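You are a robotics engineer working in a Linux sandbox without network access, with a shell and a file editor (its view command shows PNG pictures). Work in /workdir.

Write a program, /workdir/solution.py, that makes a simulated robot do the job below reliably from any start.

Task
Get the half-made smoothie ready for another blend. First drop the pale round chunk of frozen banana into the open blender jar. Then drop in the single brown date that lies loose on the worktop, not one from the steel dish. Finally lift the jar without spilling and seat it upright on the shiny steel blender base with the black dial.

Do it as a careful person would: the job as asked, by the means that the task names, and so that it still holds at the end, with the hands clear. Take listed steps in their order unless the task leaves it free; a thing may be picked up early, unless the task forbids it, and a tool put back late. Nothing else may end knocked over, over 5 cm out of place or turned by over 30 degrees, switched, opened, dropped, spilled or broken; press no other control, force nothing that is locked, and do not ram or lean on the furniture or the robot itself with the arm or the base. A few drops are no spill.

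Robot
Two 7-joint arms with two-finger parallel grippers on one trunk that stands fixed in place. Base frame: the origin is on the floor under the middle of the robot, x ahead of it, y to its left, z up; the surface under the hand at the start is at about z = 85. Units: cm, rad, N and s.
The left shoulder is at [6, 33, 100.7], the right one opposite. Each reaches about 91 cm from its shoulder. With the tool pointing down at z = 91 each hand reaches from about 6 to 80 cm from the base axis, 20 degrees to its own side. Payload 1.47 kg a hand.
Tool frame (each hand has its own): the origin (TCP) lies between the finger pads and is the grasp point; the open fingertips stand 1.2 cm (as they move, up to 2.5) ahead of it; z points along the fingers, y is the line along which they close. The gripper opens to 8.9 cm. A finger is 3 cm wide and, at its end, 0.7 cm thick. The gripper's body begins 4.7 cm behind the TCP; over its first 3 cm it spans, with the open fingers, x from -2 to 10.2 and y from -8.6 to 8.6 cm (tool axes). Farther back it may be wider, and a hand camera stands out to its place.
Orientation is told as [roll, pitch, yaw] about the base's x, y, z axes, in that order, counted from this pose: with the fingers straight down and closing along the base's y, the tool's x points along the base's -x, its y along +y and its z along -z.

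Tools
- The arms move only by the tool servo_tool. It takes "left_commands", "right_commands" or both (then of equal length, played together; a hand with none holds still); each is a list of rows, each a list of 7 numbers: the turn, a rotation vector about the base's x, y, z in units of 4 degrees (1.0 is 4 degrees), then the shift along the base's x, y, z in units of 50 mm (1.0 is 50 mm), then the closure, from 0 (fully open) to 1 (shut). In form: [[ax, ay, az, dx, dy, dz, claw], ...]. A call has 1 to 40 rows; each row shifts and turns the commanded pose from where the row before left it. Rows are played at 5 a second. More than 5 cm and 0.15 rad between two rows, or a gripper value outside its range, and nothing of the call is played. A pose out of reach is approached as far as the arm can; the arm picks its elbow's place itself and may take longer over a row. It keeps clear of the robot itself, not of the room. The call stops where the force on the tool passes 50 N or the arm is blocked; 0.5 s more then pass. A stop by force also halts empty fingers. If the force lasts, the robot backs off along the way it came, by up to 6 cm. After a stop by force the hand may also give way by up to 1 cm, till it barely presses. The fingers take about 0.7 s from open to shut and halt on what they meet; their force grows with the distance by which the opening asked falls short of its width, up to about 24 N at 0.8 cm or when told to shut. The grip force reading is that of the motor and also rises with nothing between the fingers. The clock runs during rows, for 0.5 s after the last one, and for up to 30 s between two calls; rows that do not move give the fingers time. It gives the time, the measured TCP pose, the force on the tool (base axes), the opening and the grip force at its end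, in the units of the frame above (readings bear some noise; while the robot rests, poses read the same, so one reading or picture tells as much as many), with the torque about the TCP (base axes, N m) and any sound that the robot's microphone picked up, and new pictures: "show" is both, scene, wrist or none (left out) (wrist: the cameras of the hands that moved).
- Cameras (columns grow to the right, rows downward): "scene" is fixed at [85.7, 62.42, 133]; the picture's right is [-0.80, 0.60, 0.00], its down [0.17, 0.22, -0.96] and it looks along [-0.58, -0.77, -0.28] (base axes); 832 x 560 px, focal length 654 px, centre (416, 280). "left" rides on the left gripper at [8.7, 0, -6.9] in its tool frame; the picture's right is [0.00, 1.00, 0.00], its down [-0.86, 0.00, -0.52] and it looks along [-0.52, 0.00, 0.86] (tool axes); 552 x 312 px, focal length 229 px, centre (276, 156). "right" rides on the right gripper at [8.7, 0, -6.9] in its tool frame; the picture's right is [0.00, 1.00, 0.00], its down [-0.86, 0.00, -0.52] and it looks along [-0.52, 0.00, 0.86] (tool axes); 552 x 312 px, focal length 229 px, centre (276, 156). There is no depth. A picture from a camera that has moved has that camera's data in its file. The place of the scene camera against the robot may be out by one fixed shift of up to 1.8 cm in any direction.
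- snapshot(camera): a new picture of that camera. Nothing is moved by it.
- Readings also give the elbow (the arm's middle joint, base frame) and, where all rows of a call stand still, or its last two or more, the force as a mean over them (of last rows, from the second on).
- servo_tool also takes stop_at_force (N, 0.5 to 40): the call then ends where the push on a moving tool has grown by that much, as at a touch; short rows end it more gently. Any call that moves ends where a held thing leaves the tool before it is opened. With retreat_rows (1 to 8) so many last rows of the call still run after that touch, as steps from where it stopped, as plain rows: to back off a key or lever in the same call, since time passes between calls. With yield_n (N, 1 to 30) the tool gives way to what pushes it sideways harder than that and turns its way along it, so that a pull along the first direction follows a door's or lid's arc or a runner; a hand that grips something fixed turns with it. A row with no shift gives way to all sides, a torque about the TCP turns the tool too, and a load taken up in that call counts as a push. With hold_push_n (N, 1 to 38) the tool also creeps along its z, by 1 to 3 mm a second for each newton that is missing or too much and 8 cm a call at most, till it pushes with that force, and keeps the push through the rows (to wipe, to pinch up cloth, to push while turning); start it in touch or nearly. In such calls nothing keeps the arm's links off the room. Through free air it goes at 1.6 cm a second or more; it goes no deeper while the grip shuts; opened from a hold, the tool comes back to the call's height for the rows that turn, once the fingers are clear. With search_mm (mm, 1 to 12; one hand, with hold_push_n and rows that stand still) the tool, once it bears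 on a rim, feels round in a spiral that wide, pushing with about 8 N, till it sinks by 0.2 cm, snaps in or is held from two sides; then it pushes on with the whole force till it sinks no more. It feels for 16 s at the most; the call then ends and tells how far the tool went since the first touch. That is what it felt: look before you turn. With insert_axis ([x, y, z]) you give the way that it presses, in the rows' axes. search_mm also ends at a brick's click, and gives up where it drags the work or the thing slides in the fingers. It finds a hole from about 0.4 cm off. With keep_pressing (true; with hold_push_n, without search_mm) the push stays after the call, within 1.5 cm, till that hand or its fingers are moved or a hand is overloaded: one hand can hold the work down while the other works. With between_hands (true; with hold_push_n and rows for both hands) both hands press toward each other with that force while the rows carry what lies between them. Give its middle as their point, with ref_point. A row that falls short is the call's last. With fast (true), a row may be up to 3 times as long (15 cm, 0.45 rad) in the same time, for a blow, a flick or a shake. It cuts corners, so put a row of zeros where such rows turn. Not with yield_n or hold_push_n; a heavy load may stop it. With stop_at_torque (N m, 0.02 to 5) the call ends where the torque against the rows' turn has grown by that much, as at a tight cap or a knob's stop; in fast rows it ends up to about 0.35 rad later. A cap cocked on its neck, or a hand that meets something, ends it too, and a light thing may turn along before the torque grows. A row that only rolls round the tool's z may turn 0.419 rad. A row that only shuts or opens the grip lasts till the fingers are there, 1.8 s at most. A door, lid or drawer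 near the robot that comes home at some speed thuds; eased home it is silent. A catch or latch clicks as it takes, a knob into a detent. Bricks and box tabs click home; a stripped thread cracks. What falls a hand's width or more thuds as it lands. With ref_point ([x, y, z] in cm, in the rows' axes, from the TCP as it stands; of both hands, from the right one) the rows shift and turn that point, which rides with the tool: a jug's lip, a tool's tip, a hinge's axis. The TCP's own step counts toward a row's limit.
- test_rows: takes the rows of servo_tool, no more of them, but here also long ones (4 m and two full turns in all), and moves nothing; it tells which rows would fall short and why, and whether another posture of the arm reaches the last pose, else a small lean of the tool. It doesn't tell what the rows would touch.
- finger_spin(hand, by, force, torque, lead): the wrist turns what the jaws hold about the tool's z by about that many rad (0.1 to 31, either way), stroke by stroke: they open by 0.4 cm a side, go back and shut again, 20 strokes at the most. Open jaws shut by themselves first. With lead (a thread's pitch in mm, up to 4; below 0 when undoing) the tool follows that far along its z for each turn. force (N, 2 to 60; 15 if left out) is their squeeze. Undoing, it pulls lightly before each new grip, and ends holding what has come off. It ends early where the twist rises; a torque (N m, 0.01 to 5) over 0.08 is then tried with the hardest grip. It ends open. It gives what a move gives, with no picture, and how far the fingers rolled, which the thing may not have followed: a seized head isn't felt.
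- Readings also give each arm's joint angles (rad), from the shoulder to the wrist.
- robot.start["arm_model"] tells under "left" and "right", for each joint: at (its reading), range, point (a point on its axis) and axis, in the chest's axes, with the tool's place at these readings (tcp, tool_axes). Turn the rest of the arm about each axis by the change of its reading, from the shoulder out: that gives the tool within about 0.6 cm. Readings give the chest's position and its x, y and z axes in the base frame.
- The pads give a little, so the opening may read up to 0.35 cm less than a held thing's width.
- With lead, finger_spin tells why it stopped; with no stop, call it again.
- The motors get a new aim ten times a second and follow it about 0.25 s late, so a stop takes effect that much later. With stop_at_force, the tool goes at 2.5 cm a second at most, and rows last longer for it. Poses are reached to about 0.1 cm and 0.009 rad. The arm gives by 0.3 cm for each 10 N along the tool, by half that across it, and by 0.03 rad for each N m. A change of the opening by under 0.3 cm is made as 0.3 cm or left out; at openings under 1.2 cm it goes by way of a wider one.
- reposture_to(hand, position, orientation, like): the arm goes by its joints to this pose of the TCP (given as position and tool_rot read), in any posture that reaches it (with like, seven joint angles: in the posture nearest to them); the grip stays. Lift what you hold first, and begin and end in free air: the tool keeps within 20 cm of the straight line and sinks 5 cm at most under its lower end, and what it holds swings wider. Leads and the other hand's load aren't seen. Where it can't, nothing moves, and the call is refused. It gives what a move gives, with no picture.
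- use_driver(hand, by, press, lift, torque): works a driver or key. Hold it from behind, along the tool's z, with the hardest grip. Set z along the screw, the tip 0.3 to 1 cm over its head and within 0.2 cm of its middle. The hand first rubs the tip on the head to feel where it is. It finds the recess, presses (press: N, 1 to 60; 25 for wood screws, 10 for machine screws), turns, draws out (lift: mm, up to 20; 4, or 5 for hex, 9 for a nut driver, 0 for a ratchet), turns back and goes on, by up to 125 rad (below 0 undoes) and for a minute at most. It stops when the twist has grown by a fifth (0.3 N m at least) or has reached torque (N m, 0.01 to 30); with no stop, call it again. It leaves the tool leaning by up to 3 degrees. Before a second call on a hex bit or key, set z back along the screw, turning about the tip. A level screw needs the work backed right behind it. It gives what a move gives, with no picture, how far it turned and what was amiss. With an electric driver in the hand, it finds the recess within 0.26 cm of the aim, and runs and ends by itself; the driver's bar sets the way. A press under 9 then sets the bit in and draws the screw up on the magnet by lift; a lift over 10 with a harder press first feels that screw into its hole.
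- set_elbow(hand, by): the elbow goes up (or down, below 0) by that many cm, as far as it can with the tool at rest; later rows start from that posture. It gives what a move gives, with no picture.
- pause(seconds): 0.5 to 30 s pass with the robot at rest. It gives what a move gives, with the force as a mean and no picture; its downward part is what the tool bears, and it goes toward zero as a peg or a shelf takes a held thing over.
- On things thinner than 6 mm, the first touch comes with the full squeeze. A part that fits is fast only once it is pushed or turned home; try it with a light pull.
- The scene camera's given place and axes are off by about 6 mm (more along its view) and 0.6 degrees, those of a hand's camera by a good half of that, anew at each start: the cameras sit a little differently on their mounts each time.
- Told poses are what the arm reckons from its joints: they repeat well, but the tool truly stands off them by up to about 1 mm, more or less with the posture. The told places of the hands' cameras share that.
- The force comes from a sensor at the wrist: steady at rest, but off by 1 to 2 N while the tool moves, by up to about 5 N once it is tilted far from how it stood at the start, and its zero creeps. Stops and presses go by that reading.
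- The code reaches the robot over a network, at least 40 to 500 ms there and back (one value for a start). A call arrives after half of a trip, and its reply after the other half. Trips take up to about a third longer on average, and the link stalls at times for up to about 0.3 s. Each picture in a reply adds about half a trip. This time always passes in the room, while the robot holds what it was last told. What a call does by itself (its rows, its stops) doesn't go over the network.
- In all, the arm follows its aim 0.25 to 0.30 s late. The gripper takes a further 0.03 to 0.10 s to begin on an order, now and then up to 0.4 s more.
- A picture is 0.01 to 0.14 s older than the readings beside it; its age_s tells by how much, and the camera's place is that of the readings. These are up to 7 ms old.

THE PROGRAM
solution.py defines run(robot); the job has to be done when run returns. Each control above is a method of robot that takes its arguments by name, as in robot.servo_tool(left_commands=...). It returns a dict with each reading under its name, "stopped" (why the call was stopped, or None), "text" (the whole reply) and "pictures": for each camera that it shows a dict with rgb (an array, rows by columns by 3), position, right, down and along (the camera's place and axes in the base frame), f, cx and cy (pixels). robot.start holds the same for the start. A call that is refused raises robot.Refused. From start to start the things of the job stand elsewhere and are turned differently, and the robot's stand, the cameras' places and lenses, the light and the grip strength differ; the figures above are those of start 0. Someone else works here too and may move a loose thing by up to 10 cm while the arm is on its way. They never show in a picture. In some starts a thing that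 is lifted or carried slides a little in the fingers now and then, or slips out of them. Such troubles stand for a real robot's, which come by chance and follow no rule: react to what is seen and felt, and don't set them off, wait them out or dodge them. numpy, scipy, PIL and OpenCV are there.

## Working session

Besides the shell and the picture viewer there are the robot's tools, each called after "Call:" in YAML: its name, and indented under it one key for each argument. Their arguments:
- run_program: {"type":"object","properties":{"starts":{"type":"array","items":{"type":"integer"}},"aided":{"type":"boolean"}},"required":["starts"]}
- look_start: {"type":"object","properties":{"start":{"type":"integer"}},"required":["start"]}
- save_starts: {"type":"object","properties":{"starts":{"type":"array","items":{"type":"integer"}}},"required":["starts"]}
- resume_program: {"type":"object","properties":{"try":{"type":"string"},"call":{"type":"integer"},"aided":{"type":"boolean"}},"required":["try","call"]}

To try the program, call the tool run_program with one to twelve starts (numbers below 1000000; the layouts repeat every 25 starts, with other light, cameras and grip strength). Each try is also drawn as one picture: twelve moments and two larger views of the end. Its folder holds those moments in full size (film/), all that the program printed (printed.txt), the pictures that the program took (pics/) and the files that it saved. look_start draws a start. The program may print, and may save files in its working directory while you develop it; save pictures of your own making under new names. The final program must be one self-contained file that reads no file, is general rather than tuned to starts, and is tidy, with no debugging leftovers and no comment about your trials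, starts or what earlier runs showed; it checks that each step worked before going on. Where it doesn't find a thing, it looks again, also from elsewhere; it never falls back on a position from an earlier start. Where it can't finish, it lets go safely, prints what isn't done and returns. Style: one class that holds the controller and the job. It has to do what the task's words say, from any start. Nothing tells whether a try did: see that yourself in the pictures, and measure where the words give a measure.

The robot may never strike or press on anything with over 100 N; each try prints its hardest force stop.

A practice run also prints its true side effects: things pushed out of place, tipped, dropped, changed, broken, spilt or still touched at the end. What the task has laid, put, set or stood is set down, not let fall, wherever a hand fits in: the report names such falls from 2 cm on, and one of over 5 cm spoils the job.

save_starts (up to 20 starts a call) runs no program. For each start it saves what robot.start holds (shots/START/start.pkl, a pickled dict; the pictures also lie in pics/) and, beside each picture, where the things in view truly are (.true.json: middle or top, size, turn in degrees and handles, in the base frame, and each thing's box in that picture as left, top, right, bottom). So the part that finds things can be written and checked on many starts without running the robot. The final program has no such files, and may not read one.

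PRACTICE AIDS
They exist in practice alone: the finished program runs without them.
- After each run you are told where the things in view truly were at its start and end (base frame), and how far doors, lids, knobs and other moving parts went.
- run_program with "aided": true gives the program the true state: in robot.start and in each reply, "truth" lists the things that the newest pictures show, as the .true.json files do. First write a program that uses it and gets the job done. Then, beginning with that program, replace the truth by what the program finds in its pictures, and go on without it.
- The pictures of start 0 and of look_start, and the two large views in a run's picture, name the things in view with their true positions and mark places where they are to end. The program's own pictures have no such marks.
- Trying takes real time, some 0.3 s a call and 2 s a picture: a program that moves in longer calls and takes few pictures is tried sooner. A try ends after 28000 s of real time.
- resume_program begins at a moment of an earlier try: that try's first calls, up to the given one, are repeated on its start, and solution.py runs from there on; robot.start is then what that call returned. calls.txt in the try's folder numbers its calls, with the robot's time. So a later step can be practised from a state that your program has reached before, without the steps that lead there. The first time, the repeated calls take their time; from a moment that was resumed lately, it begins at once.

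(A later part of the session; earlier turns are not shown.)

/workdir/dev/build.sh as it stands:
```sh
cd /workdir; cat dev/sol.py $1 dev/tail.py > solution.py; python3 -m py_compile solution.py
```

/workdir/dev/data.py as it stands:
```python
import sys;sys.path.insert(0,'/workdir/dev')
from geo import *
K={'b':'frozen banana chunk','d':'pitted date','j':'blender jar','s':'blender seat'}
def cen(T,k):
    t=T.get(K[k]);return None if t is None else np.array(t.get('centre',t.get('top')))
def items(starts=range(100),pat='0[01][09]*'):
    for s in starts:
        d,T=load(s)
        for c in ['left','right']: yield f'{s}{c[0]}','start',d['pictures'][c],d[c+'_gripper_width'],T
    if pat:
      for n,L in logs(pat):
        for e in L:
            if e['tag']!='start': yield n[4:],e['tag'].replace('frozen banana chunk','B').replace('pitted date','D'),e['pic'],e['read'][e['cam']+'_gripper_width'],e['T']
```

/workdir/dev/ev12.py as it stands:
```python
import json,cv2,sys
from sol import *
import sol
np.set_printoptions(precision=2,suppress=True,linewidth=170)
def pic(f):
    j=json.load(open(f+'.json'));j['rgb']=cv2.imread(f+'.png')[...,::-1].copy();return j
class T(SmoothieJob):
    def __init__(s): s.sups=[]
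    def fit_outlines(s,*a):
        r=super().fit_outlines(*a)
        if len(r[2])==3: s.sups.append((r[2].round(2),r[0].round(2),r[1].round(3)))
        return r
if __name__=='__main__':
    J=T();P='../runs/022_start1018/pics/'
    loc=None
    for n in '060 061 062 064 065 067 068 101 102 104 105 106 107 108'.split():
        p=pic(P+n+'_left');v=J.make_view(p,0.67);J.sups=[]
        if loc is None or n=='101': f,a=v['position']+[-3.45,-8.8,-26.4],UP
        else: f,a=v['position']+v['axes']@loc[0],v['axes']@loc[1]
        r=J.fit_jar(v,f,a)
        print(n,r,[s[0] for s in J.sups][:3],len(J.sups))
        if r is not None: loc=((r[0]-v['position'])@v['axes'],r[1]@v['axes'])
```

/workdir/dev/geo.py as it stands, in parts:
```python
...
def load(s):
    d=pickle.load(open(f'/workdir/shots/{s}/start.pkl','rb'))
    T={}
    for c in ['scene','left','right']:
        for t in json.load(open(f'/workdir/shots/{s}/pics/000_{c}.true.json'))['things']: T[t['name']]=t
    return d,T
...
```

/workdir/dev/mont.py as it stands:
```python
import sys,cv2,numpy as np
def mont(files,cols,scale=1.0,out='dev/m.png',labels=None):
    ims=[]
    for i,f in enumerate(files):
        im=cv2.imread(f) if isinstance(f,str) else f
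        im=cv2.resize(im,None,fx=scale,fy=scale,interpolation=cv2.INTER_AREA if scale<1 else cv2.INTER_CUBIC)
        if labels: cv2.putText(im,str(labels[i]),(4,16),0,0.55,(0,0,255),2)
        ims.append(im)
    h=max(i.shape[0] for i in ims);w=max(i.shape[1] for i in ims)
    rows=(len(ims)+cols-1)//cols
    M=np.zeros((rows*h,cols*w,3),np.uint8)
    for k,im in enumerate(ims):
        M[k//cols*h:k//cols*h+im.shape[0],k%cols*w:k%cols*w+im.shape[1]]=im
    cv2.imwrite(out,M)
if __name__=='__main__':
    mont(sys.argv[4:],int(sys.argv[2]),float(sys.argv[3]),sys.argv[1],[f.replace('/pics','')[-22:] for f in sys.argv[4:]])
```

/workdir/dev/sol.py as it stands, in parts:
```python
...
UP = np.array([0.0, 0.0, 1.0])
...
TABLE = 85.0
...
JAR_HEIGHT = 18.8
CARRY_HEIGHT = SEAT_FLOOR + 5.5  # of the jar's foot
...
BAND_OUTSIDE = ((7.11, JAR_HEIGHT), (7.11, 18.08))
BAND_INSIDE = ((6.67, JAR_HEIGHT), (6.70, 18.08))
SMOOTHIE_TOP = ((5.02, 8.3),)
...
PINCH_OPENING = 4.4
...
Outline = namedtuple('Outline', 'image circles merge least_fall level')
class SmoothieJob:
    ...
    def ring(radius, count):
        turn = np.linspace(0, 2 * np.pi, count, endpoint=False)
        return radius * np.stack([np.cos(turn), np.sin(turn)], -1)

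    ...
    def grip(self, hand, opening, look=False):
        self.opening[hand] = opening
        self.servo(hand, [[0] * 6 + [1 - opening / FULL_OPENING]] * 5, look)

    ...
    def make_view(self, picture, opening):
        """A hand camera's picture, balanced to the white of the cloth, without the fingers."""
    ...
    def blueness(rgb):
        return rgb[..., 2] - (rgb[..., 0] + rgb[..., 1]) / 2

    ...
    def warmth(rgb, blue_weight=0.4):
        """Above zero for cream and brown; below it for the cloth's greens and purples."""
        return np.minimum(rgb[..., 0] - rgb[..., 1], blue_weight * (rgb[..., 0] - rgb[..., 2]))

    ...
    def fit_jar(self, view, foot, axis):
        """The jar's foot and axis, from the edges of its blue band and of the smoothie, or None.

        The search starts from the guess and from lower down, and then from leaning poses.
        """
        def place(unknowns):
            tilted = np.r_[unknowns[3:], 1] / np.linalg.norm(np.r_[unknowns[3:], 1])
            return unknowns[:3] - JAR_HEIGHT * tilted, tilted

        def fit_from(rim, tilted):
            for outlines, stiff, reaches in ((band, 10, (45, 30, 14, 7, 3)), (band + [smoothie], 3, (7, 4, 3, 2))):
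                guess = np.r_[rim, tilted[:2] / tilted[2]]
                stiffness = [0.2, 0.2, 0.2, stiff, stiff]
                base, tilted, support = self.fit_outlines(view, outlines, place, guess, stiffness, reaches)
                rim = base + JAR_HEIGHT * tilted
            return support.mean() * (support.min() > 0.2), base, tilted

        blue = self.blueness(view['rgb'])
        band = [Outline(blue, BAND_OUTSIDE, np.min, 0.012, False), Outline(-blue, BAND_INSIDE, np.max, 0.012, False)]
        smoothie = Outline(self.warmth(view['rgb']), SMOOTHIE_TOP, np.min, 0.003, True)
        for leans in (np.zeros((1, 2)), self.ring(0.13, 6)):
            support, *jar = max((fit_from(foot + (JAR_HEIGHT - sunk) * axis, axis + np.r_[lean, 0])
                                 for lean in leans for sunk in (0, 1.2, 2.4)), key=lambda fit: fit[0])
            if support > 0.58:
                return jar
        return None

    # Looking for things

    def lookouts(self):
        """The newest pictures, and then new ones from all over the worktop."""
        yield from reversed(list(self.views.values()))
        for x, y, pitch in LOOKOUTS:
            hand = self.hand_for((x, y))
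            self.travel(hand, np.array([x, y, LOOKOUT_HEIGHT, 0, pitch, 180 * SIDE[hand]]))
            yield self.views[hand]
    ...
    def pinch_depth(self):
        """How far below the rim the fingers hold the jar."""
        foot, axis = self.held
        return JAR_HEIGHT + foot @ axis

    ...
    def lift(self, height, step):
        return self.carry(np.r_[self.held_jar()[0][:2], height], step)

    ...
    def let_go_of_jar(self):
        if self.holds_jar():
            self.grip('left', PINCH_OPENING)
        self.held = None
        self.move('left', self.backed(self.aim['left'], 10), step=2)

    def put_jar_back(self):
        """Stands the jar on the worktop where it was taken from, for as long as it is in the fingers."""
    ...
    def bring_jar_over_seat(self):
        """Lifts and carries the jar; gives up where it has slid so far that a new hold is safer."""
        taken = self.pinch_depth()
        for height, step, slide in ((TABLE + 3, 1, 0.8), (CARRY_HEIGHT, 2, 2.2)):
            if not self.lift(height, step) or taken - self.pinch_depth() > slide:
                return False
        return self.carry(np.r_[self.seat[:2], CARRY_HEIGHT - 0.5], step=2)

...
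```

```bash
cd /workdir/dev && python3 - <<'E'
s=open('sol.py').read()
old=s[s.index('        The search starts from the guess and from lower down'):s.index('    # Looking for things')]
new='''        The search starts close by the guess, widely about it and from lower down, and then from leaning poses.
        """
        def place(unknowns):
            tilted = np.r_[unknowns[3:], 1] / np.linalg.norm(np.r_[unknowns[3:], 1])
            return unknowns[:3] - JAR_HEIGHT * tilted, tilted

        def fit_from(sunk, lean, search):
            rim, tilted = foot + (JAR_HEIGHT - sunk) * axis, axis + np.r_[lean, 0]
            for outlines, stiff, reaches in ((band, 10, search), (band + [smoothie], 3, (7, 4, 3, 2))):
                guess = np.r_[rim, tilted[:2] / tilted[2]]
                stiffness = [0.2, 0.2, 0.2, stiff, stiff]
                base, tilted, support = self.fit_outlines(view, outlines, place, guess, stiffness, reaches)
                rim = base + JAR_HEIGHT * tilted
            return support.mean() * (support.min() > 0.2), base, tilted

        blue = self.blueness(view['rgb'])
        band = [Outline(blue, BAND_OUTSIDE, np.min, 0.012, False), Outline(-blue, BAND_INSIDE, np.max, 0.012, False)]
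        smoothie = Outline(self.warmth(view['rgb']), SMOOTHIE_TOP, np.min, 0.003, True)
        wide, depths = (45, 30, 14, 7, 3), (0, 1.2, 2.4)
        straight = [(0, (0, 0), wide[2:])] + [(sunk, (0, 0), wide) for sunk in depths]
        leaning = [(sunk, lean, wide) for lean in self.ring(0.13, 6) for sunk in depths]
        for starts in (straight, leaning):
            support, *jar = max((fit_from(*start) for start in starts), key=lambda fit: fit[0])
            if support > 0.58:
                return jar
        return None

'''
s=s.replace(old,new)
open('sol.py','w').write(s)
E
python3 ev12.py | cut -c1-200
cat > ev13.py <<'E'
# old vs new fit along the real in-hand sequences of unlogged runs
import glob,sys,json,importlib,time
from ev12 import pic
import sol,sol_v2,numpy as np
from sol import UP
def mk(m):
    class T(m.SmoothieJob):
        def __init__(s): s.sups=[]
        def fit_outlines(s,*a):
            r=super().fit_outlines(*a)
            if len(r[2])==3: s.sups.append(r[2])
            return r
    return T()
A,B=mk(sol_v2),mk(sol);R=[]
for d in sorted(glob.glob('/workdir/runs/02[12]_*')):
    loc=None;prev=None
    for f in sorted(glob.glob(d+'/pics/*_left.json')):
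        j=json.load(open(f))
        pin=abs(j['along'][1]+0.16)<0.05 and abs(j['along'][0])<0.08
        p=np.array(j['position'])
        if not pin: loc=None;prev=None;continue
        v=B.make_view(pic(f[:-5]),0.67)
        if loc is None:
            if not(prev is not None and p[2]<112.6 and np.linalg.norm(p-prev)<0.4): prev=p;continue
            g=(p+[-3.45,-8.3,-26.6],UP)
        else:
            if p[0]<prev[0]-3 and p[2]>prev[2]+5: loc=None;prev=None;continue
            g=(p+v['axes']@loc[0],v['axes']@loc[1])
        prev=p;out=[]
        for J in (A,B):
            J.sups=[];r=J.fit_jar(v,*g);out.append((r,max(s.mean() for s in J.sups),len(J.sups)))
        r=out[1][0]
        dd=None if r is None or out[0][0] is None else np.linalg.norm(r[0]-out[0][0][0])
        R.append((out[0][0] is None,r is None,out[0][1],out[1][1],out[0][2],out[1][2]))
        if dd is None or dd>0.08 or out[0][2]>3 or out[1][1]<0.65: print(d[-4:],f[-13:-5],dd,[(round(o[1],2),o[2]) for o in out])
        if r is not None: loc=((r[0]-p)@v['axes'],r[1]@v['axes'])
R=np.array(R,float);print(len(R),R[:,:2].sum(0),np.percentile(R[:,2:4],[0,2,10,50],axis=0))
E
python3 ev13.py
```

```text
060 [array([ 43.64, -13.4 ,  85.39]), array([0.01, 0.01, 1.  ])] [array([0.85, 0.66, 0.53]), array([0.85, 0.66, 0.53]), array([0.85, 0.66, 0.53])] 4
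061 [array([ 43.46, -13.45,  88.41]), array([0.  , 0.01, 1.  ])] [array([0.71, 0.76, 0.72]), array([0.71, 0.74, 0.72]), array([0.29, 0.3 , 0.14])] 4
062 [array([ 43.54, -13.23, 103.54]), array([-0.01, -0.01,  1.  ])] [array([0.82, 0.7 , 0.67]), array([0.82, 0.7 , 0.67]), array([0.82, 0.7 , 0.67])] 4
064 [array([ 74.23,   6.21, 102.95]), array([-0.01,  0.01,  1.  ])] [array([0.85, 0.57, 0.75]), array([0.53, 0.29, 0.04]), array([0.51, 0.3 , 0.08])] 4
065 [array([74.19,  6.33, 99.84]), array([-0.01,  0.  ,  1.  ])] [array([0.97, 0.57, 0.75]), array([0.62, 0.27, 0.09]), array([0.52, 0.06, 0.19])] 4
067 [array([ 74.16,   6.35, 103.29]), array([-0.01,  0.  ,  1.  ])] [array([0.88, 0.57, 0.76]), array([0.6 , 0.26, 0.05]), array([0.48, 0.35, 0.08])] 4
068 [array([ 43.76, -12.63, 103.25]), array([-0.02,  0.01,  1.  ])] [array([0.82, 0.71, 0.66]), array([0.82, 0.71, 0.66]), array([0.82, 0.71, 0.66])] 4
101 [array([ 43.57, -12.5 , 103.2 ]), array([-0.02, -0.  ,  1.  ])] [array([0.88, 0.68, 0.61]), array([0.88, 0.68, 0.6 ]), array([0.88, 0.68, 0.6 ])] 4
102 [array([ 74.12,   6.27, 102.44]), array([-0.  , -0.01,  1.  ])] [array([0.53, 0.62, 0.66]), array([0.53, 0.62, 0.66]), array([0.38, 0.28, 0.06])] 4
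104 [array([ 74.37,   6.45, 100.  ]), array([-0.02, -0.  ,  1.  ])] [array([0.94, 0.57, 0.68]), array([0.94, 0.57, 0.68]), array([0.32, 0.31, 0.06])] 4
105 [array([74.25,  6.36, 99.92]), array([-0.01,  0.  ,  1.  ])] [array([0.97, 0.61, 0.7 ]), array([0.97, 0.61, 0.7 ]), array([0.39, 0.23, 0.14])] 4
106 [array([74.22,  6.1 , 99.88]), array([-0.  ,  0.01,  1.  ])] [array([1.  , 0.57, 0.72]), array([1.  , 0.57, 0.72]), array([0.33, 0.19, 0.17])] 4
107 [array([74.14,  6.18, 99.9 ]), array([-0.  ,  0.01,  1.  ])] [array([0.94, 0.62, 0.7 ]), array([0.94, 0.62, 0.7 ]), array([0.36, 0.25, 0.14])] 4
108 [array([74.18,  6.17, 97.97]), array([-0.01,  0.01,  1.  ])] [array([0.97, 0.63, 0.71]), array([0.97, 0.63, 0.71]), array([0.49, 0.15, 0.12])] 4
1018 064_left 0.003147362023528529 [(np.float64(0.72), 21), (np.float64(0.71), 4)]
1018 065_left 0.0002503478883555826 [(np.float64(0.76), 21), (np.float64(0.76), 4)]
1018 067_left None [(np.float64(0.4), 21), (np.float64(0.74), 4)]
1018 085_left None [(np.float64(0.61), 21), (np.float64(0.61), 22)]
1018 102_left 0.00037664271941713 [(np.float64(0.6), 3), (np.float64(0.6), 4)]
1020 062_left None [(np.float64(0.19), 21), (np.float64(0.19), 22)]
1021 064_left 0.0006723368893944317 [(np.float64(0.61), 3), (np.float64(0.61), 4)]
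214 [3. 2.] [[0.19 0.19]
 [0.63 0.69]
 [0.73 0.73]
 [0.82 0.82]]
```

```bash
cd /workdir && python3 - <<'E'
s=open('dev/sol.py').read()
old="""        for height, step, slide in ((TABLE + 3, 1, 0.8), (CARRY_HEIGHT, 2, 2.2)):
            if not self.lift(height, step) or taken - self.pinch_depth() > slide:
"""
new="""        for height, slide in ((TABLE + 3, 0.8), (CARRY_HEIGHT, 2.2)):
            if not self.lift(height, step=1) or taken - self.pinch_depth() > slide:
"""
assert old in s; s=s.replace(old,new)
old="""            self.grip('left', PINCH_OPENING)
        self.held = None
"""
new="""            self.grip('left', PINCH_OPENING)
        elif self.held is not None:
            print('The jar slipped out of the fingers; some smoothie may have been spilt.')
        self.held = None
"""
assert old in s; s=s.replace(old,new)
open('dev/sol.py','w').write(s)
print(max(len(l) for l in s.splitlines()))
E
cp dev/sol.py solution.py; python3 -m py_compile solution.py; cd dev && python3 ev8.py '019*' 2>&1 | cut -c1-400 | head -12
```

```text
119
odd 019_start202 29 1 1.5869943943560947 [ 0.2  -0.87 -0.49] [0.44 0.81 0.78] 4
odd 019_start202 30 2 2.159378721109519 [ 0.17 -0.19 -0.08] [0.78 0.94 0.74] 4
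odd 019_start202 31 0 1.1418893566427637 [0.12 0.04 0.09] [0.86 0.75 0.67] 4
odd 019_start202 32 1 0.458615140904562 [ 0.14 -0.22 -0.08] [0.89 0.89 0.78] 4
odd 019_start202 33 0 0.4519728818269625 [ 0.16 -0.18 -0.11] [0.89 0.91 0.78] 4
odd 019_start202 34 0 0.38737374994465107 [ 0.21 -0.15 -0.08] [0.92 0.89 0.76] 4
odd 019_start227 29 0 1.241563976599365 [ 0.22  0.15 -0.39] [0.9  0.81 0.69] 4
odd 019_start227 30 0 0.21423083613140775 [ 0.15  0.07 -0.38] [0.79 0.78 0.78] 4
odd 019_start227 31 0 0.8865853876261718 [ 0.11 -0.16 -0.5 ] [0.84 0.74 0.76] 4
odd 019_start227 32 1 0.861816013230137 [ 0.19  0.12 -0.36] [0.93 0.75 0.82] 4
odd 019_start227 33 0 0.4540795477412699 [ 0.13  0.11 -0.41] [0.95 0.75 0.84] 4
odd 019_start227 34 0 0.4329606489932374 [ 0.19  0.07 -0.39] [0.95 0.78 0.84] 4
```

Call:
run_program:
  starts: [1024,1025,1026,1027,1028,1029,1030,1031,1032,1033,1034,1035]

```text
start 1024: the program ran to its end; ended at 172 s after 53 calls; force stops 0; side effects: none; picture: runs/024_start1024/film.png
truly, at the start (base frame, cm): frozen banana chunk middle [52.7, 47.9, 86.2], turned 13.0 degrees; blender jar middle [43.9, -5.4, 94.4], turned 34.0 degrees; pitted date middle [58.6, -32.8, 85.8], turned 159.0 degrees; blender seat top [73.8, 6.9, 97.4], turned -90.0 degrees
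truly, at the end (base frame, cm): blender jar middle [73.7, 6.8, 106.8], turned 29.0 degrees
truly, parts that move: blender drive coupling turns from 0 (shut) to 360 (open) degrees: 0 at the start, 0 to 0 on the way, -0 at the end; blender speed dial turns from 0 (shut) to 100 (open) degrees: 0 at the start, 0 to 0 on the way, 0 at the end; microwave door turns from 0 (shut) to 100 (open) degrees: 0 at the start, 0 to 0 on the way, 0 at the end; microwave timer dial turns from 0 (shut) to 300 (open) degrees: 0 at the start, 0 to 0 on the way, 0 at the end; right cupboard door turns from 0 (shut) to 108 (open) degrees: 0 at the start, 0 to 0 on the way, 0 at the end
Done: the banana and the date are in the jar, and the jar is seated on its base.

start 1025: the program ran to its end; ended at 160 s after 52 calls; force stops 0; side effects: none; picture: runs/024_start1025/film.png
truly, at the start (base frame, cm): frozen banana chunk middle [34.3, 20.9, 86.2], turned 88.0 degrees; blender jar middle [47.2, 12.4, 94.4], turned 128.0 degrees; pitted date middle [51.4, -16.6, 85.8], turned -65.0 degrees; blender seat top [68.8, 11.9, 97.4], turned -90.0 degrees
truly, at the end (base frame, cm): blender jar middle [68.8, 11.9, 106.8], turned 133.0 degrees; blender seat top [68.7, 11.9, 97.4], turned -90.0 degrees; plastic milk jug middle [66.1, 40.5, 92.5], turned 120.0 degrees
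truly, parts that move: blender drive coupling turns from 0 (shut) to 360 (open) degrees: 0 at the start, 0 to 0 on the way, 0 at the end; blender speed dial turns from 0 (shut) to 100 (open) degrees: 0 at the start, 0 to 0 on the way, 0 at the end; microwave door turns from 0 (shut) to 100 (open) degrees: 0 at the start, 0 to 0 on the way, 0 at the end; food processor dial turns from 0 (shut) to 60 (open) degrees: 0 at the start, 0 to 0 on the way, 0 at the end
Done: the banana and the date are in the jar, and the jar is seated on its base.

start 1026: the program ran to its end; ended at 173 s after 62 calls; force stops 0; side effects: none; picture: runs/024_start1026/film.png
truly, at the start (base frame, cm): frozen banana chunk middle [51.0, 24.2, 86.2], turned 141.0 degrees; blender jar middle [45.9, -4.4, 94.4], turned 45.0 degrees; pitted date middle [53.8, -34.8, 85.8], turned 0.0 degrees; blender seat top [68.8, 11.9, 97.4], turned -90.0 degrees
truly, at the end (base frame, cm): blender jar middle [68.9, 11.9, 106.8], turned 44.0 degrees; plastic milk jug middle [66.1, 40.5, 92.5], turned 120.0 degrees
truly, parts that move: blender drive coupling turns from 0 (shut) to 360 (open) degrees: 0 at the start, 0 to 0 on the way, 0 at the end; blender speed dial turns from 0 (shut) to 100 (open) degrees: 0 at the start, 0 to 0 on the way, 0 at the end; microwave door turns from 0 (shut) to 100 (open) degrees: 0 at the start, 0 to 0 on the way, 0 at the end; food processor dial turns from 0 (shut) to 60 (open) degrees: 0 at the start, 0 to 0 on the way, 0 at the end
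Done: the banana and the date are in the jar, and the jar is seated on its base.

start 1027: the program ran to its end; ended at 149 s after 50 calls; force stops 0; side effects: none; picture: runs/024_start1027/film.png
truly, at the start (base frame, cm): frozen banana chunk middle [59.2, 31.8, 86.2], turned 103.0 degrees; blender jar middle [44.3, -3.7, 94.4], turned -18.0 degrees; pitted date middle [56.5, -34.4, 85.8], turned -70.0 degrees; blender seat top [73.8, 6.9, 97.4], turned -90.0 degrees
truly, at the end (base frame, cm): blender jar middle [73.6, 7.0, 106.8], turned -14.0 degrees
truly, parts that move: blender drive coupling turns from 0 (shut) to 360 (open) degrees: 0 at the start, 0 to 0 on the way, 0 at the end; blender speed dial turns from 0 (shut) to 100 (open) degrees: 0 at the start, 0 to 0 on the way, 0 at the end; food processor dial turns from 0 (shut) to 60 (open) degrees: 0 at the start, 0 to 0 on the way, 0 at the end; pulse button slides from 0 (shut) to 3 (open) mm: -0 at the start, -0 to -0 on the way, -0 at the end; microwave door turns from 0 (shut) to 100 (open) degrees: 0 at the start, 0 to 0 on the way, 0 at the end; microwave power dial turns from 0 (shut) to 180 (open) degrees: 180 at the start, 180 to 180 on the way, 180 at the end; microwave timer dial turns from 0 (shut) to 300 (open) degrees: 0 at the start, 0 to 0 on the way, 0 at the end; right cupboard door turns from 0 (shut) to 108 (open) degrees: 0 at the start, 0 to 0 on the way, 0 at the end
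Done: the banana and the date are in the jar, and the jar is seated on its base.

start 1028: the program ran to its end; ended at 162 s after 51 calls; force stops 0; side effects: none; picture: runs/024_start1028/film.png
truly, at the start (base frame, cm): frozen banana chunk middle [58.2, 52.6, 86.2], turned 9.0 degrees; blender jar middle [51.6, 11.0, 94.4], turned 128.0 degrees; pitted date middle [50.4, -8.9, 85.8], turned 17.0 degrees; blender seat top [73.8, 6.9, 97.4], turned -90.0 degrees
truly, at the end (base frame, cm): blender jar middle [73.7, 6.9, 106.8], turned 125.0 degrees
truly, parts that move: blender drive coupling turns from 0 (shut) to 360 (open) degrees: 0 at the start, 0 to 0 on the way, -0 at the end; blender speed dial turns from 0 (shut) to 100 (open) degrees: 0 at the start, 0 to 0 on the way, 0 at the end; kitchen scale tare button slides from 0 (shut) to 2 (open) mm: -0 at the start, -0 to -0 on the way, -0 at the end; right cupboard door turns from 0 (shut) to 108 (open) degrees: 0 at the start, 0 to 0 on the way, 0 at the end; food processor dial turns from 0 (shut) to 60 (open) degrees: 0 at the start, 0 to 0 on the way, 0 at the end
Done: the banana and the date are in the jar, and the jar is seated on its base.

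start 1029: the program ran to its end; ended at 143 s after 53 calls; force stops 0; side effects: none; picture: runs/024_start1029/film.png
truly, at the start (base frame, cm): frozen banana chunk middle [44.7, 36.5, 86.2], turned -47.0 degrees; blender jar middle [40.7, 12.4, 94.4], turned -125.0 degrees; pitted date middle [36.5, -14.1, 85.8], turned 130.0 degrees; blender seat top [68.8, 6.9, 97.4], turned -90.0 degrees
truly, at the end (base frame, cm): blender jar middle [68.8, 7.1, 106.8], turned -132.0 degrees; blender seat top [68.8, 6.9, 97.4], turned -90.0 degrees; plastic milk jug middle [66.1, 35.5, 92.5], turned 120.0 degrees; tall glass middle [64.0, 48.0, 91.8], turned -90.0 degrees
truly, parts that move: blender drive coupling turns from 0 (shut) to 360 (open) degrees: 0 at the start, 0 to 0 on the way, -0 at the end; blender speed dial turns from 0 (shut) to 100 (open) degrees: 0 at the start, 0 to 0 on the way, 0 at the end; food processor dial turns from 0 (shut) to 60 (open) degrees: 0 at the start, 0 to 0 on the way, 0 at the end
Done: the banana and the date are in the jar, and the jar is seated on its base.

start 1030: the program ran to its end; ended at 164 s after 51 calls; force stops 0; side effects: none; picture: runs/024_start1030/film.png
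truly, at the start (base frame, cm): frozen banana chunk middle [36.0, 18.0, 86.2], turned 85.0 degrees; blender jar middle [54.3, -17.2, 94.4], turned -72.0 degrees; pitted date middle [35.9, -18.6, 85.8], turned -84.0 degrees; blender seat top [68.8, 1.9, 97.4], turned -90.0 degrees; blender drive coupling middle [68.8, 1.9, 96.8], turned to 0.0 degrees (shut 0.0, open 360.0); blender speed dial middle [61.7, -2.9, 89.0], turned to 0.0 degrees (shut 0.0, open 100.0)
truly, at the end (base frame, cm): blender jar middle [68.7, 1.9, 106.8], turned -74.0 degrees; blender seat top [68.8, 1.9, 97.4], turned -90.0 degrees; plastic milk jug middle [66.1, 30.5, 92.5], turned 120.0 degrees; tall glass middle [64.0, 43.0, 91.8], turned -90.0 degrees
truly, parts that move: blender drive coupling turns from 0 (shut) to 360 (open) degrees: 0 at the start, 0 to 0 on the way, 0 at the end; blender speed dial turns from 0 (shut) to 100 (open) degrees: 0 at the start, 0 to 0 on the way, 0 at the end; food processor dial turns from 0 (shut) to 60 (open) degrees: 0 at the start, 0 to 0 on the way, 0 at the end; pulse button slides from 0 (shut) to 3 (open) mm: -0 at the start, -0 to -0 on the way, -0 at the end; microwave door turns from 0 (shut) to 100 (open) degrees: 0 at the start, 0 to 0 on the way, 0 at the end; left cupboard door turns from 0 (shut) to 108 (open) degrees: 0 at the start, 0 to 0 on the way, 0 at the end; right cupboard door turns from 0 (shut) to 108 (open) degrees: 0 at the start, 0 to 0 on the way, 0 at the end
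Done: the banana and the date are in the jar, and the jar is seated on its base.

start 1031: the program ran to its end; ended at 170 s after 61 calls; force stops 0; side effects: none; picture: runs/024_start1031/film.png
truly, at the start (base frame, cm): frozen banana chunk middle [52.6, 14.2, 86.2], turned -73.0 degrees; blender jar middle [39.3, 2.4, 94.4], turned 55.0 degrees; pitted date middle [53.6, -46.4, 85.8], turned -94.0 degrees; blender seat top [68.8, 6.9, 97.4], turned -90.0 degrees; blender drive coupling middle [68.8, 6.9, 96.8], turned to 0.0 degrees (shut 0.0, open 360.0); blender speed dial middle [61.7, 2.1, 89.0], turned to 0.0 degrees (shut 0.0, open 100.0); blender base middle [68.8, 6.9, 91.9], turned -90.0 degrees
truly, at the end (base frame, cm): blender jar middle [68.8, 6.9, 106.8], turned 47.0 degrees; plastic milk jug middle [66.1, 35.5, 92.5], turned 120.0 degrees; tall glass middle [64.0, 48.0, 91.8], turned -90.0 degrees
truly, parts that move: blender drive coupling turns from 0 (shut) to 360 (open) degrees: 0 at the start, 0 to 0 on the way, -0 at the end; blender speed dial turns from 0 (shut) to 100 (open) degrees: 0 at the start, 0 to 0 on the way, 0 at the end; microwave door turns from 0 (shut) to 100 (open) degrees: 0 at the start, 0 to 0 on the way, 0 at the end
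The jar slipped out of the fingers; some smoothie may have been spilt.
Done: the banana and the date are in the jar, and the jar is seated on its base.

start 1032: the program ran to its end; ended at 163 s after 55 calls; force stops 0; side effects: none; picture: runs/024_start1032/film.png
truly, at the start (base frame, cm): frozen banana chunk middle [38.8, 23.7, 86.2], turned -158.0 degrees; blender jar middle [40.0, 5.3, 94.4], turned 157.0 degrees; pitted date middle [53.0, -11.7, 85.8], turned 14.0 degrees; blender seat top [68.8, 11.9, 97.4], turned -90.0 degrees
truly, at the end (base frame, cm): blender jar middle [68.8, 12.1, 106.8], turned 160.0 degrees; blender seat top [68.8, 11.9, 97.4], turned -90.0 degrees; plastic milk jug middle [66.1, 40.5, 92.5], turned 120.0 degrees
truly, parts that move: blender drive coupling turns from 0 (shut) to 360 (open) degrees: 0 at the start, 0 to 0 on the way, -0 at the end; blender speed dial turns from 0 (shut) to 100 (open) degrees: 0 at the start, 0 to 0 on the way, 0 at the end; microwave door turns from 0 (shut) to 100 (open) degrees: 0 at the start, 0 to 0 on the way, 0 at the end; food processor dial turns from 0 (shut) to 60 (open) degrees: 0 at the start, 0 to 0 on the way, 0 at the end
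Done: the banana and the date are in the jar, and the jar is seated on its base.

start 1033: the program ran to its end; ended at 159 s after 54 calls; force stops 0; side effects: none; picture: runs/024_start1033/film.png
truly, at the start (base frame, cm): frozen banana chunk middle [36.7, 24.6, 86.2], turned 87.0 degrees; blender jar middle [46.2, 10.5, 94.4], turned -113.0 degrees; pitted date middle [55.2, -24.4, 85.8], turned -147.0 degrees; blender seat top [68.8, 11.9, 97.4], turned -90.0 degrees; blender speed dial middle [61.7, 7.1, 89.0], turned to 0.0 degrees (shut 0.0, open 100.0)
truly, at the end (base frame, cm): blender jar middle [68.7, 11.9, 106.8], turned -116.0 degrees; plastic milk jug middle [66.1, 40.5, 92.5], turned 120.0 degrees
truly, parts that move: blender speed dial turns from 0 (shut) to 100 (open) degrees: 0 at the start, 0 to 0 on the way, 0 at the end; blender drive coupling turns from 0 (shut) to 360 (open) degrees: 0 at the start, 0 to 0 on the way, -0 at the end; food processor dial turns from 0 (shut) to 60 (open) degrees: 0 at the start, 0 to 0 on the way, 0 at the end; left cupboard door turns from 0 (shut) to 108 (open) degrees: 0 at the start, 0 to 0 on the way, 0 at the end; microwave door turns from 0 (shut) to 100 (open) degrees: 0 at the start, 0 to 0 on the way, 0 at the end; microwave power dial turns from 0 (shut) to 180 (open) degrees: 180 at the start, 180 to 180 on the way, 180 at the end; microwave timer dial turns from 0 (shut) to 300 (open) degrees: 0 at the start, 0 to 0 on the way, 0 at the end; right cupboard door turns from 0 (shut) to 108 (open) degrees: 0 at the start, 0 to 0 on the way, 0 at the end
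Done: the banana and the date are in the jar, and the jar is seated on its base.

start 1034: the program ran to its end; ended at 183 s after 62 calls; force stops 0; side effects: none; picture: runs/024_start1034/film.png
truly, at the start (base frame, cm): frozen banana chunk middle [47.9, 28.0, 86.2], turned -167.0 degrees; blender jar middle [44.7, -5.2, 94.4], turned 8.0 degrees; pitted date middle [39.3, -29.3, 85.8], turned -18.0 degrees; blender seat top [73.8, 16.9, 97.4], turned -90.0 degrees
truly, at the end (base frame, cm): blender jar middle [73.7, 17.0, 106.8], turned -4.0 degrees
truly, parts that move: blender speed dial turns from 0 (shut) to 100 (open) degrees: 0 at the start, 0 to 0 on the way, 0 at the end; blender drive coupling turns from 0 (shut) to 360 (open) degrees: 0 at the start, 0 to 0 on the way, -0 at the end; left cupboard door turns from 0 (shut) to 108 (open) degrees: 0 at the start, 0 to 0 on the way, 0 at the end; right cupboard door turns from 0 (shut) to 108 (open) degrees: 0 at the start, 0 to 0 on the way, 0 at the end; food processor dial turns from 0 (shut) to 60 (open) degrees: 0 at the start, 0 to 0 on the way, 0 at the end
The jar slipped out of the fingers; some smoothie may have been spilt.
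Done: the banana and the date are in the jar, and the jar is seated on its base.

start 1035: the program ran to its end; ended at 158 s after 54 calls; force stops 0; side effects: none; picture: runs/024_start1035/film.png
truly, at the start (base frame, cm): frozen banana chunk middle [39.4, 30.7, 86.2], turned -122.0 degrees; blender jar middle [50.5, 5.9, 94.4], turned 170.0 degrees; pitted date middle [40.0, -21.2, 85.8], turned -122.0 degrees; blender seat top [73.8, 6.9, 97.4], turned -90.0 degrees
truly, at the end (base frame, cm): blender jar middle [73.7, 6.8, 106.8], turned 170.0 degrees
truly, parts that move: blender drive coupling turns from 0 (shut) to 360 (open) degrees: 0 at the start, 0 to 0 on the way, -0 at the end; blender speed dial turns from 0 (shut) to 100 (open) degrees: 0 at the start, 0 to 0 on the way, 0 at the end; food processor dial turns from 0 (shut) to 60 (open) degrees: 0 at the start, 0 to 0 on the way, 0 at the end; pulse button slides from 0 (shut) to 3 (open) mm: -0 at the start, -0 to -0 on the way, -0 at the end; left cupboard door turns from 0 (shut) to 108 (open) degrees: 0 at the start, 0 to 0 on the way, 0 at the end; right cupboard door turns from 0 (shut) to 108 (open) degrees: 0 at the start, 0 to 0 on the way, 0 at the end
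Done: the banana and the date are in the jar, and the jar is seated on its base.
```

```bash
cd /workdir; cat > dev/lifts.py <<'E'
# montage of the first pinch and the pictures after it, for unlogged runs
import sys,glob,json,numpy as np
sys.path.insert(0,'/workdir/dev')
from mont import mont
F=[];L=[]
for d in sys.argv[1:]:
    fs=sorted(glob.glob(f'/workdir/runs/{d}/pics/*_left.json'));J=[json.load(open(f)) for f in fs]
    k=[i for i,j in enumerate(J) if abs(j['along'][1]+0.16)<0.05 and j['position'][2]<112.8][1]
    for i in range(k+1,k+4): F.append(fs[i][:-4]+'png');L.append(f"{d[-4:]} hand +{J[i]['position'][2]-J[k]['position'][2]:.1f}")
mont(F,3,0.75,'/workdir/dev/m.png',L)
E
python3 dev/lifts.py 024_start1026 024_start1031 024_start1034
```

```text
(no output)
```

View /workdir/dev/m.png

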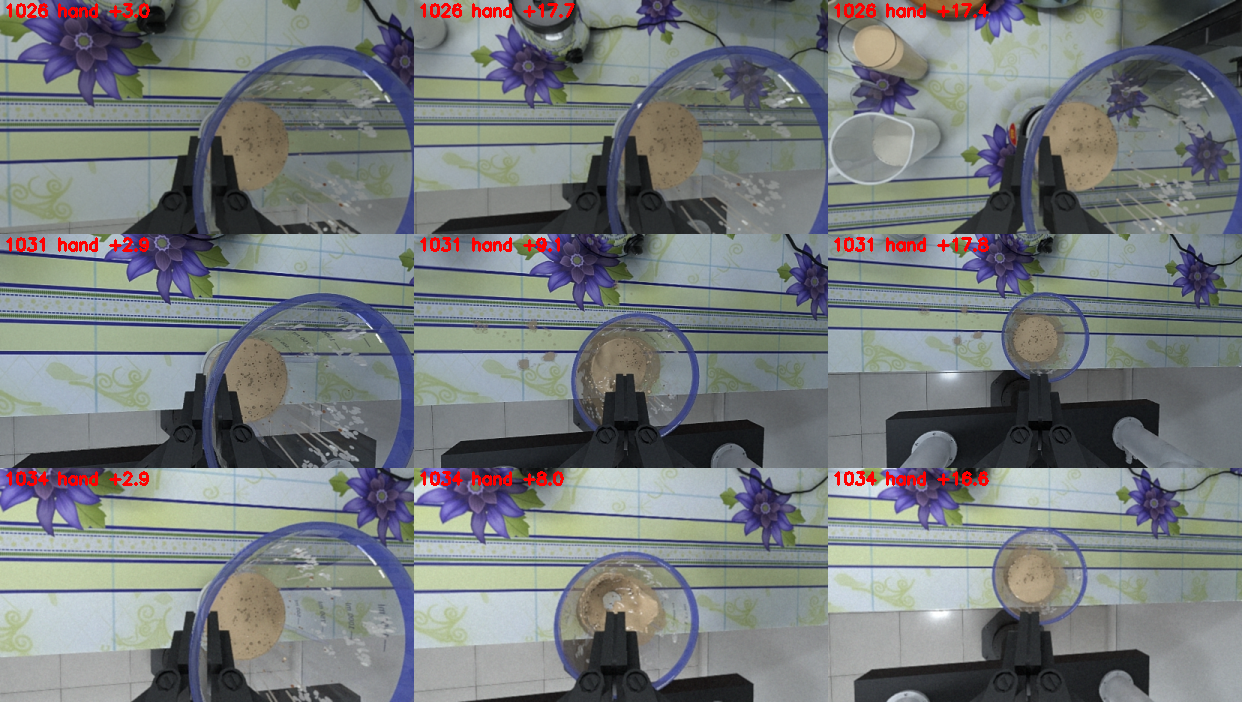

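```bash
cd /workdir && python3 - <<'E'
import json,glob
for f in sorted(glob.glob('runs/024_start1026/pics/*.json'))[3:]:
    j=json.load(open(f)); print(f.split('/')[-1][:5], [round(x,1) for x in j['position']], end='|')
E
```

```text
001_l [37.9, 34.0, 130.6]|003_r [38.0, -34.1, 130.8]|005_l [43.2, 5.0, 131.8]|006_l [68.6, 11.9, 124.3]|008_l [68.9, 11.9, 124.7]|009_l [45.8, -4.3, 124.2]|010_l [43.3, 5.1, 131.8]|012_l [51.1, 24.4, 124.3]|014_l [42.9, 22.7, 116.8]|016_l [42.3, 22.7, 105.5]|018_l [42.4, 22.6, 99.0]|022_l [42.3, 22.6, 116.6]|023_l [47.5, -5.8, 123.2]|025_l [48.4, -6.5, 114.6]|030_l [47.7, -5.9, 123.1]|032_l [37.9, 34.0, 130.3]|033_r [54.0, -35.0, 124.6]|035_r [53.7, -43.5, 117.0]|037_r [53.8, -43.5, 105.7]|039_r [53.8, -43.4, 99.2]|043_r [53.6, -43.4, 117.0]|044_r [47.7, -3.7, 123.5]|046_r [48.2, -2.8, 114.9]|051_r [47.7, -3.3, 123.5]|052_r [37.8, -34.2, 130.8]|054_l [69.0, 11.8, 124.6]|055_l [43.4, 5.5, 122.9]|056_l [46.5, 4.4, 117.3]|058_l [49.7, 3.7, 111.8]|059_l [49.7, 3.6, 111.8]|060_l [49.7, 3.5, 114.8]|062_l [49.5, 4.3, 129.4]|063_l [72.3, 19.8, 129.2]|065_l [72.4, 20.0, 126.2]|066_l [72.5, 19.9, 126.1]|067_l [72.5, 19.9, 126.2]|069_l [72.4, 20.0, 125.4]|071_l [72.6, 19.9, 126.2]|072_l [72.5, 19.8, 126.1]|074_l [72.5, 19.9, 126.1]|075_l [72.5, 19.9, 126.1]|076_l [72.5, 19.9, 125.4]|079_l [72.7, 19.8, 126.3]|080_l [72.8, 19.8, 126.1]|081_l [72.7, 19.9, 124.2]|084_l [67.8, 21.4, 132.7]|085_l [38.1, 34.0, 130.6]|
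```

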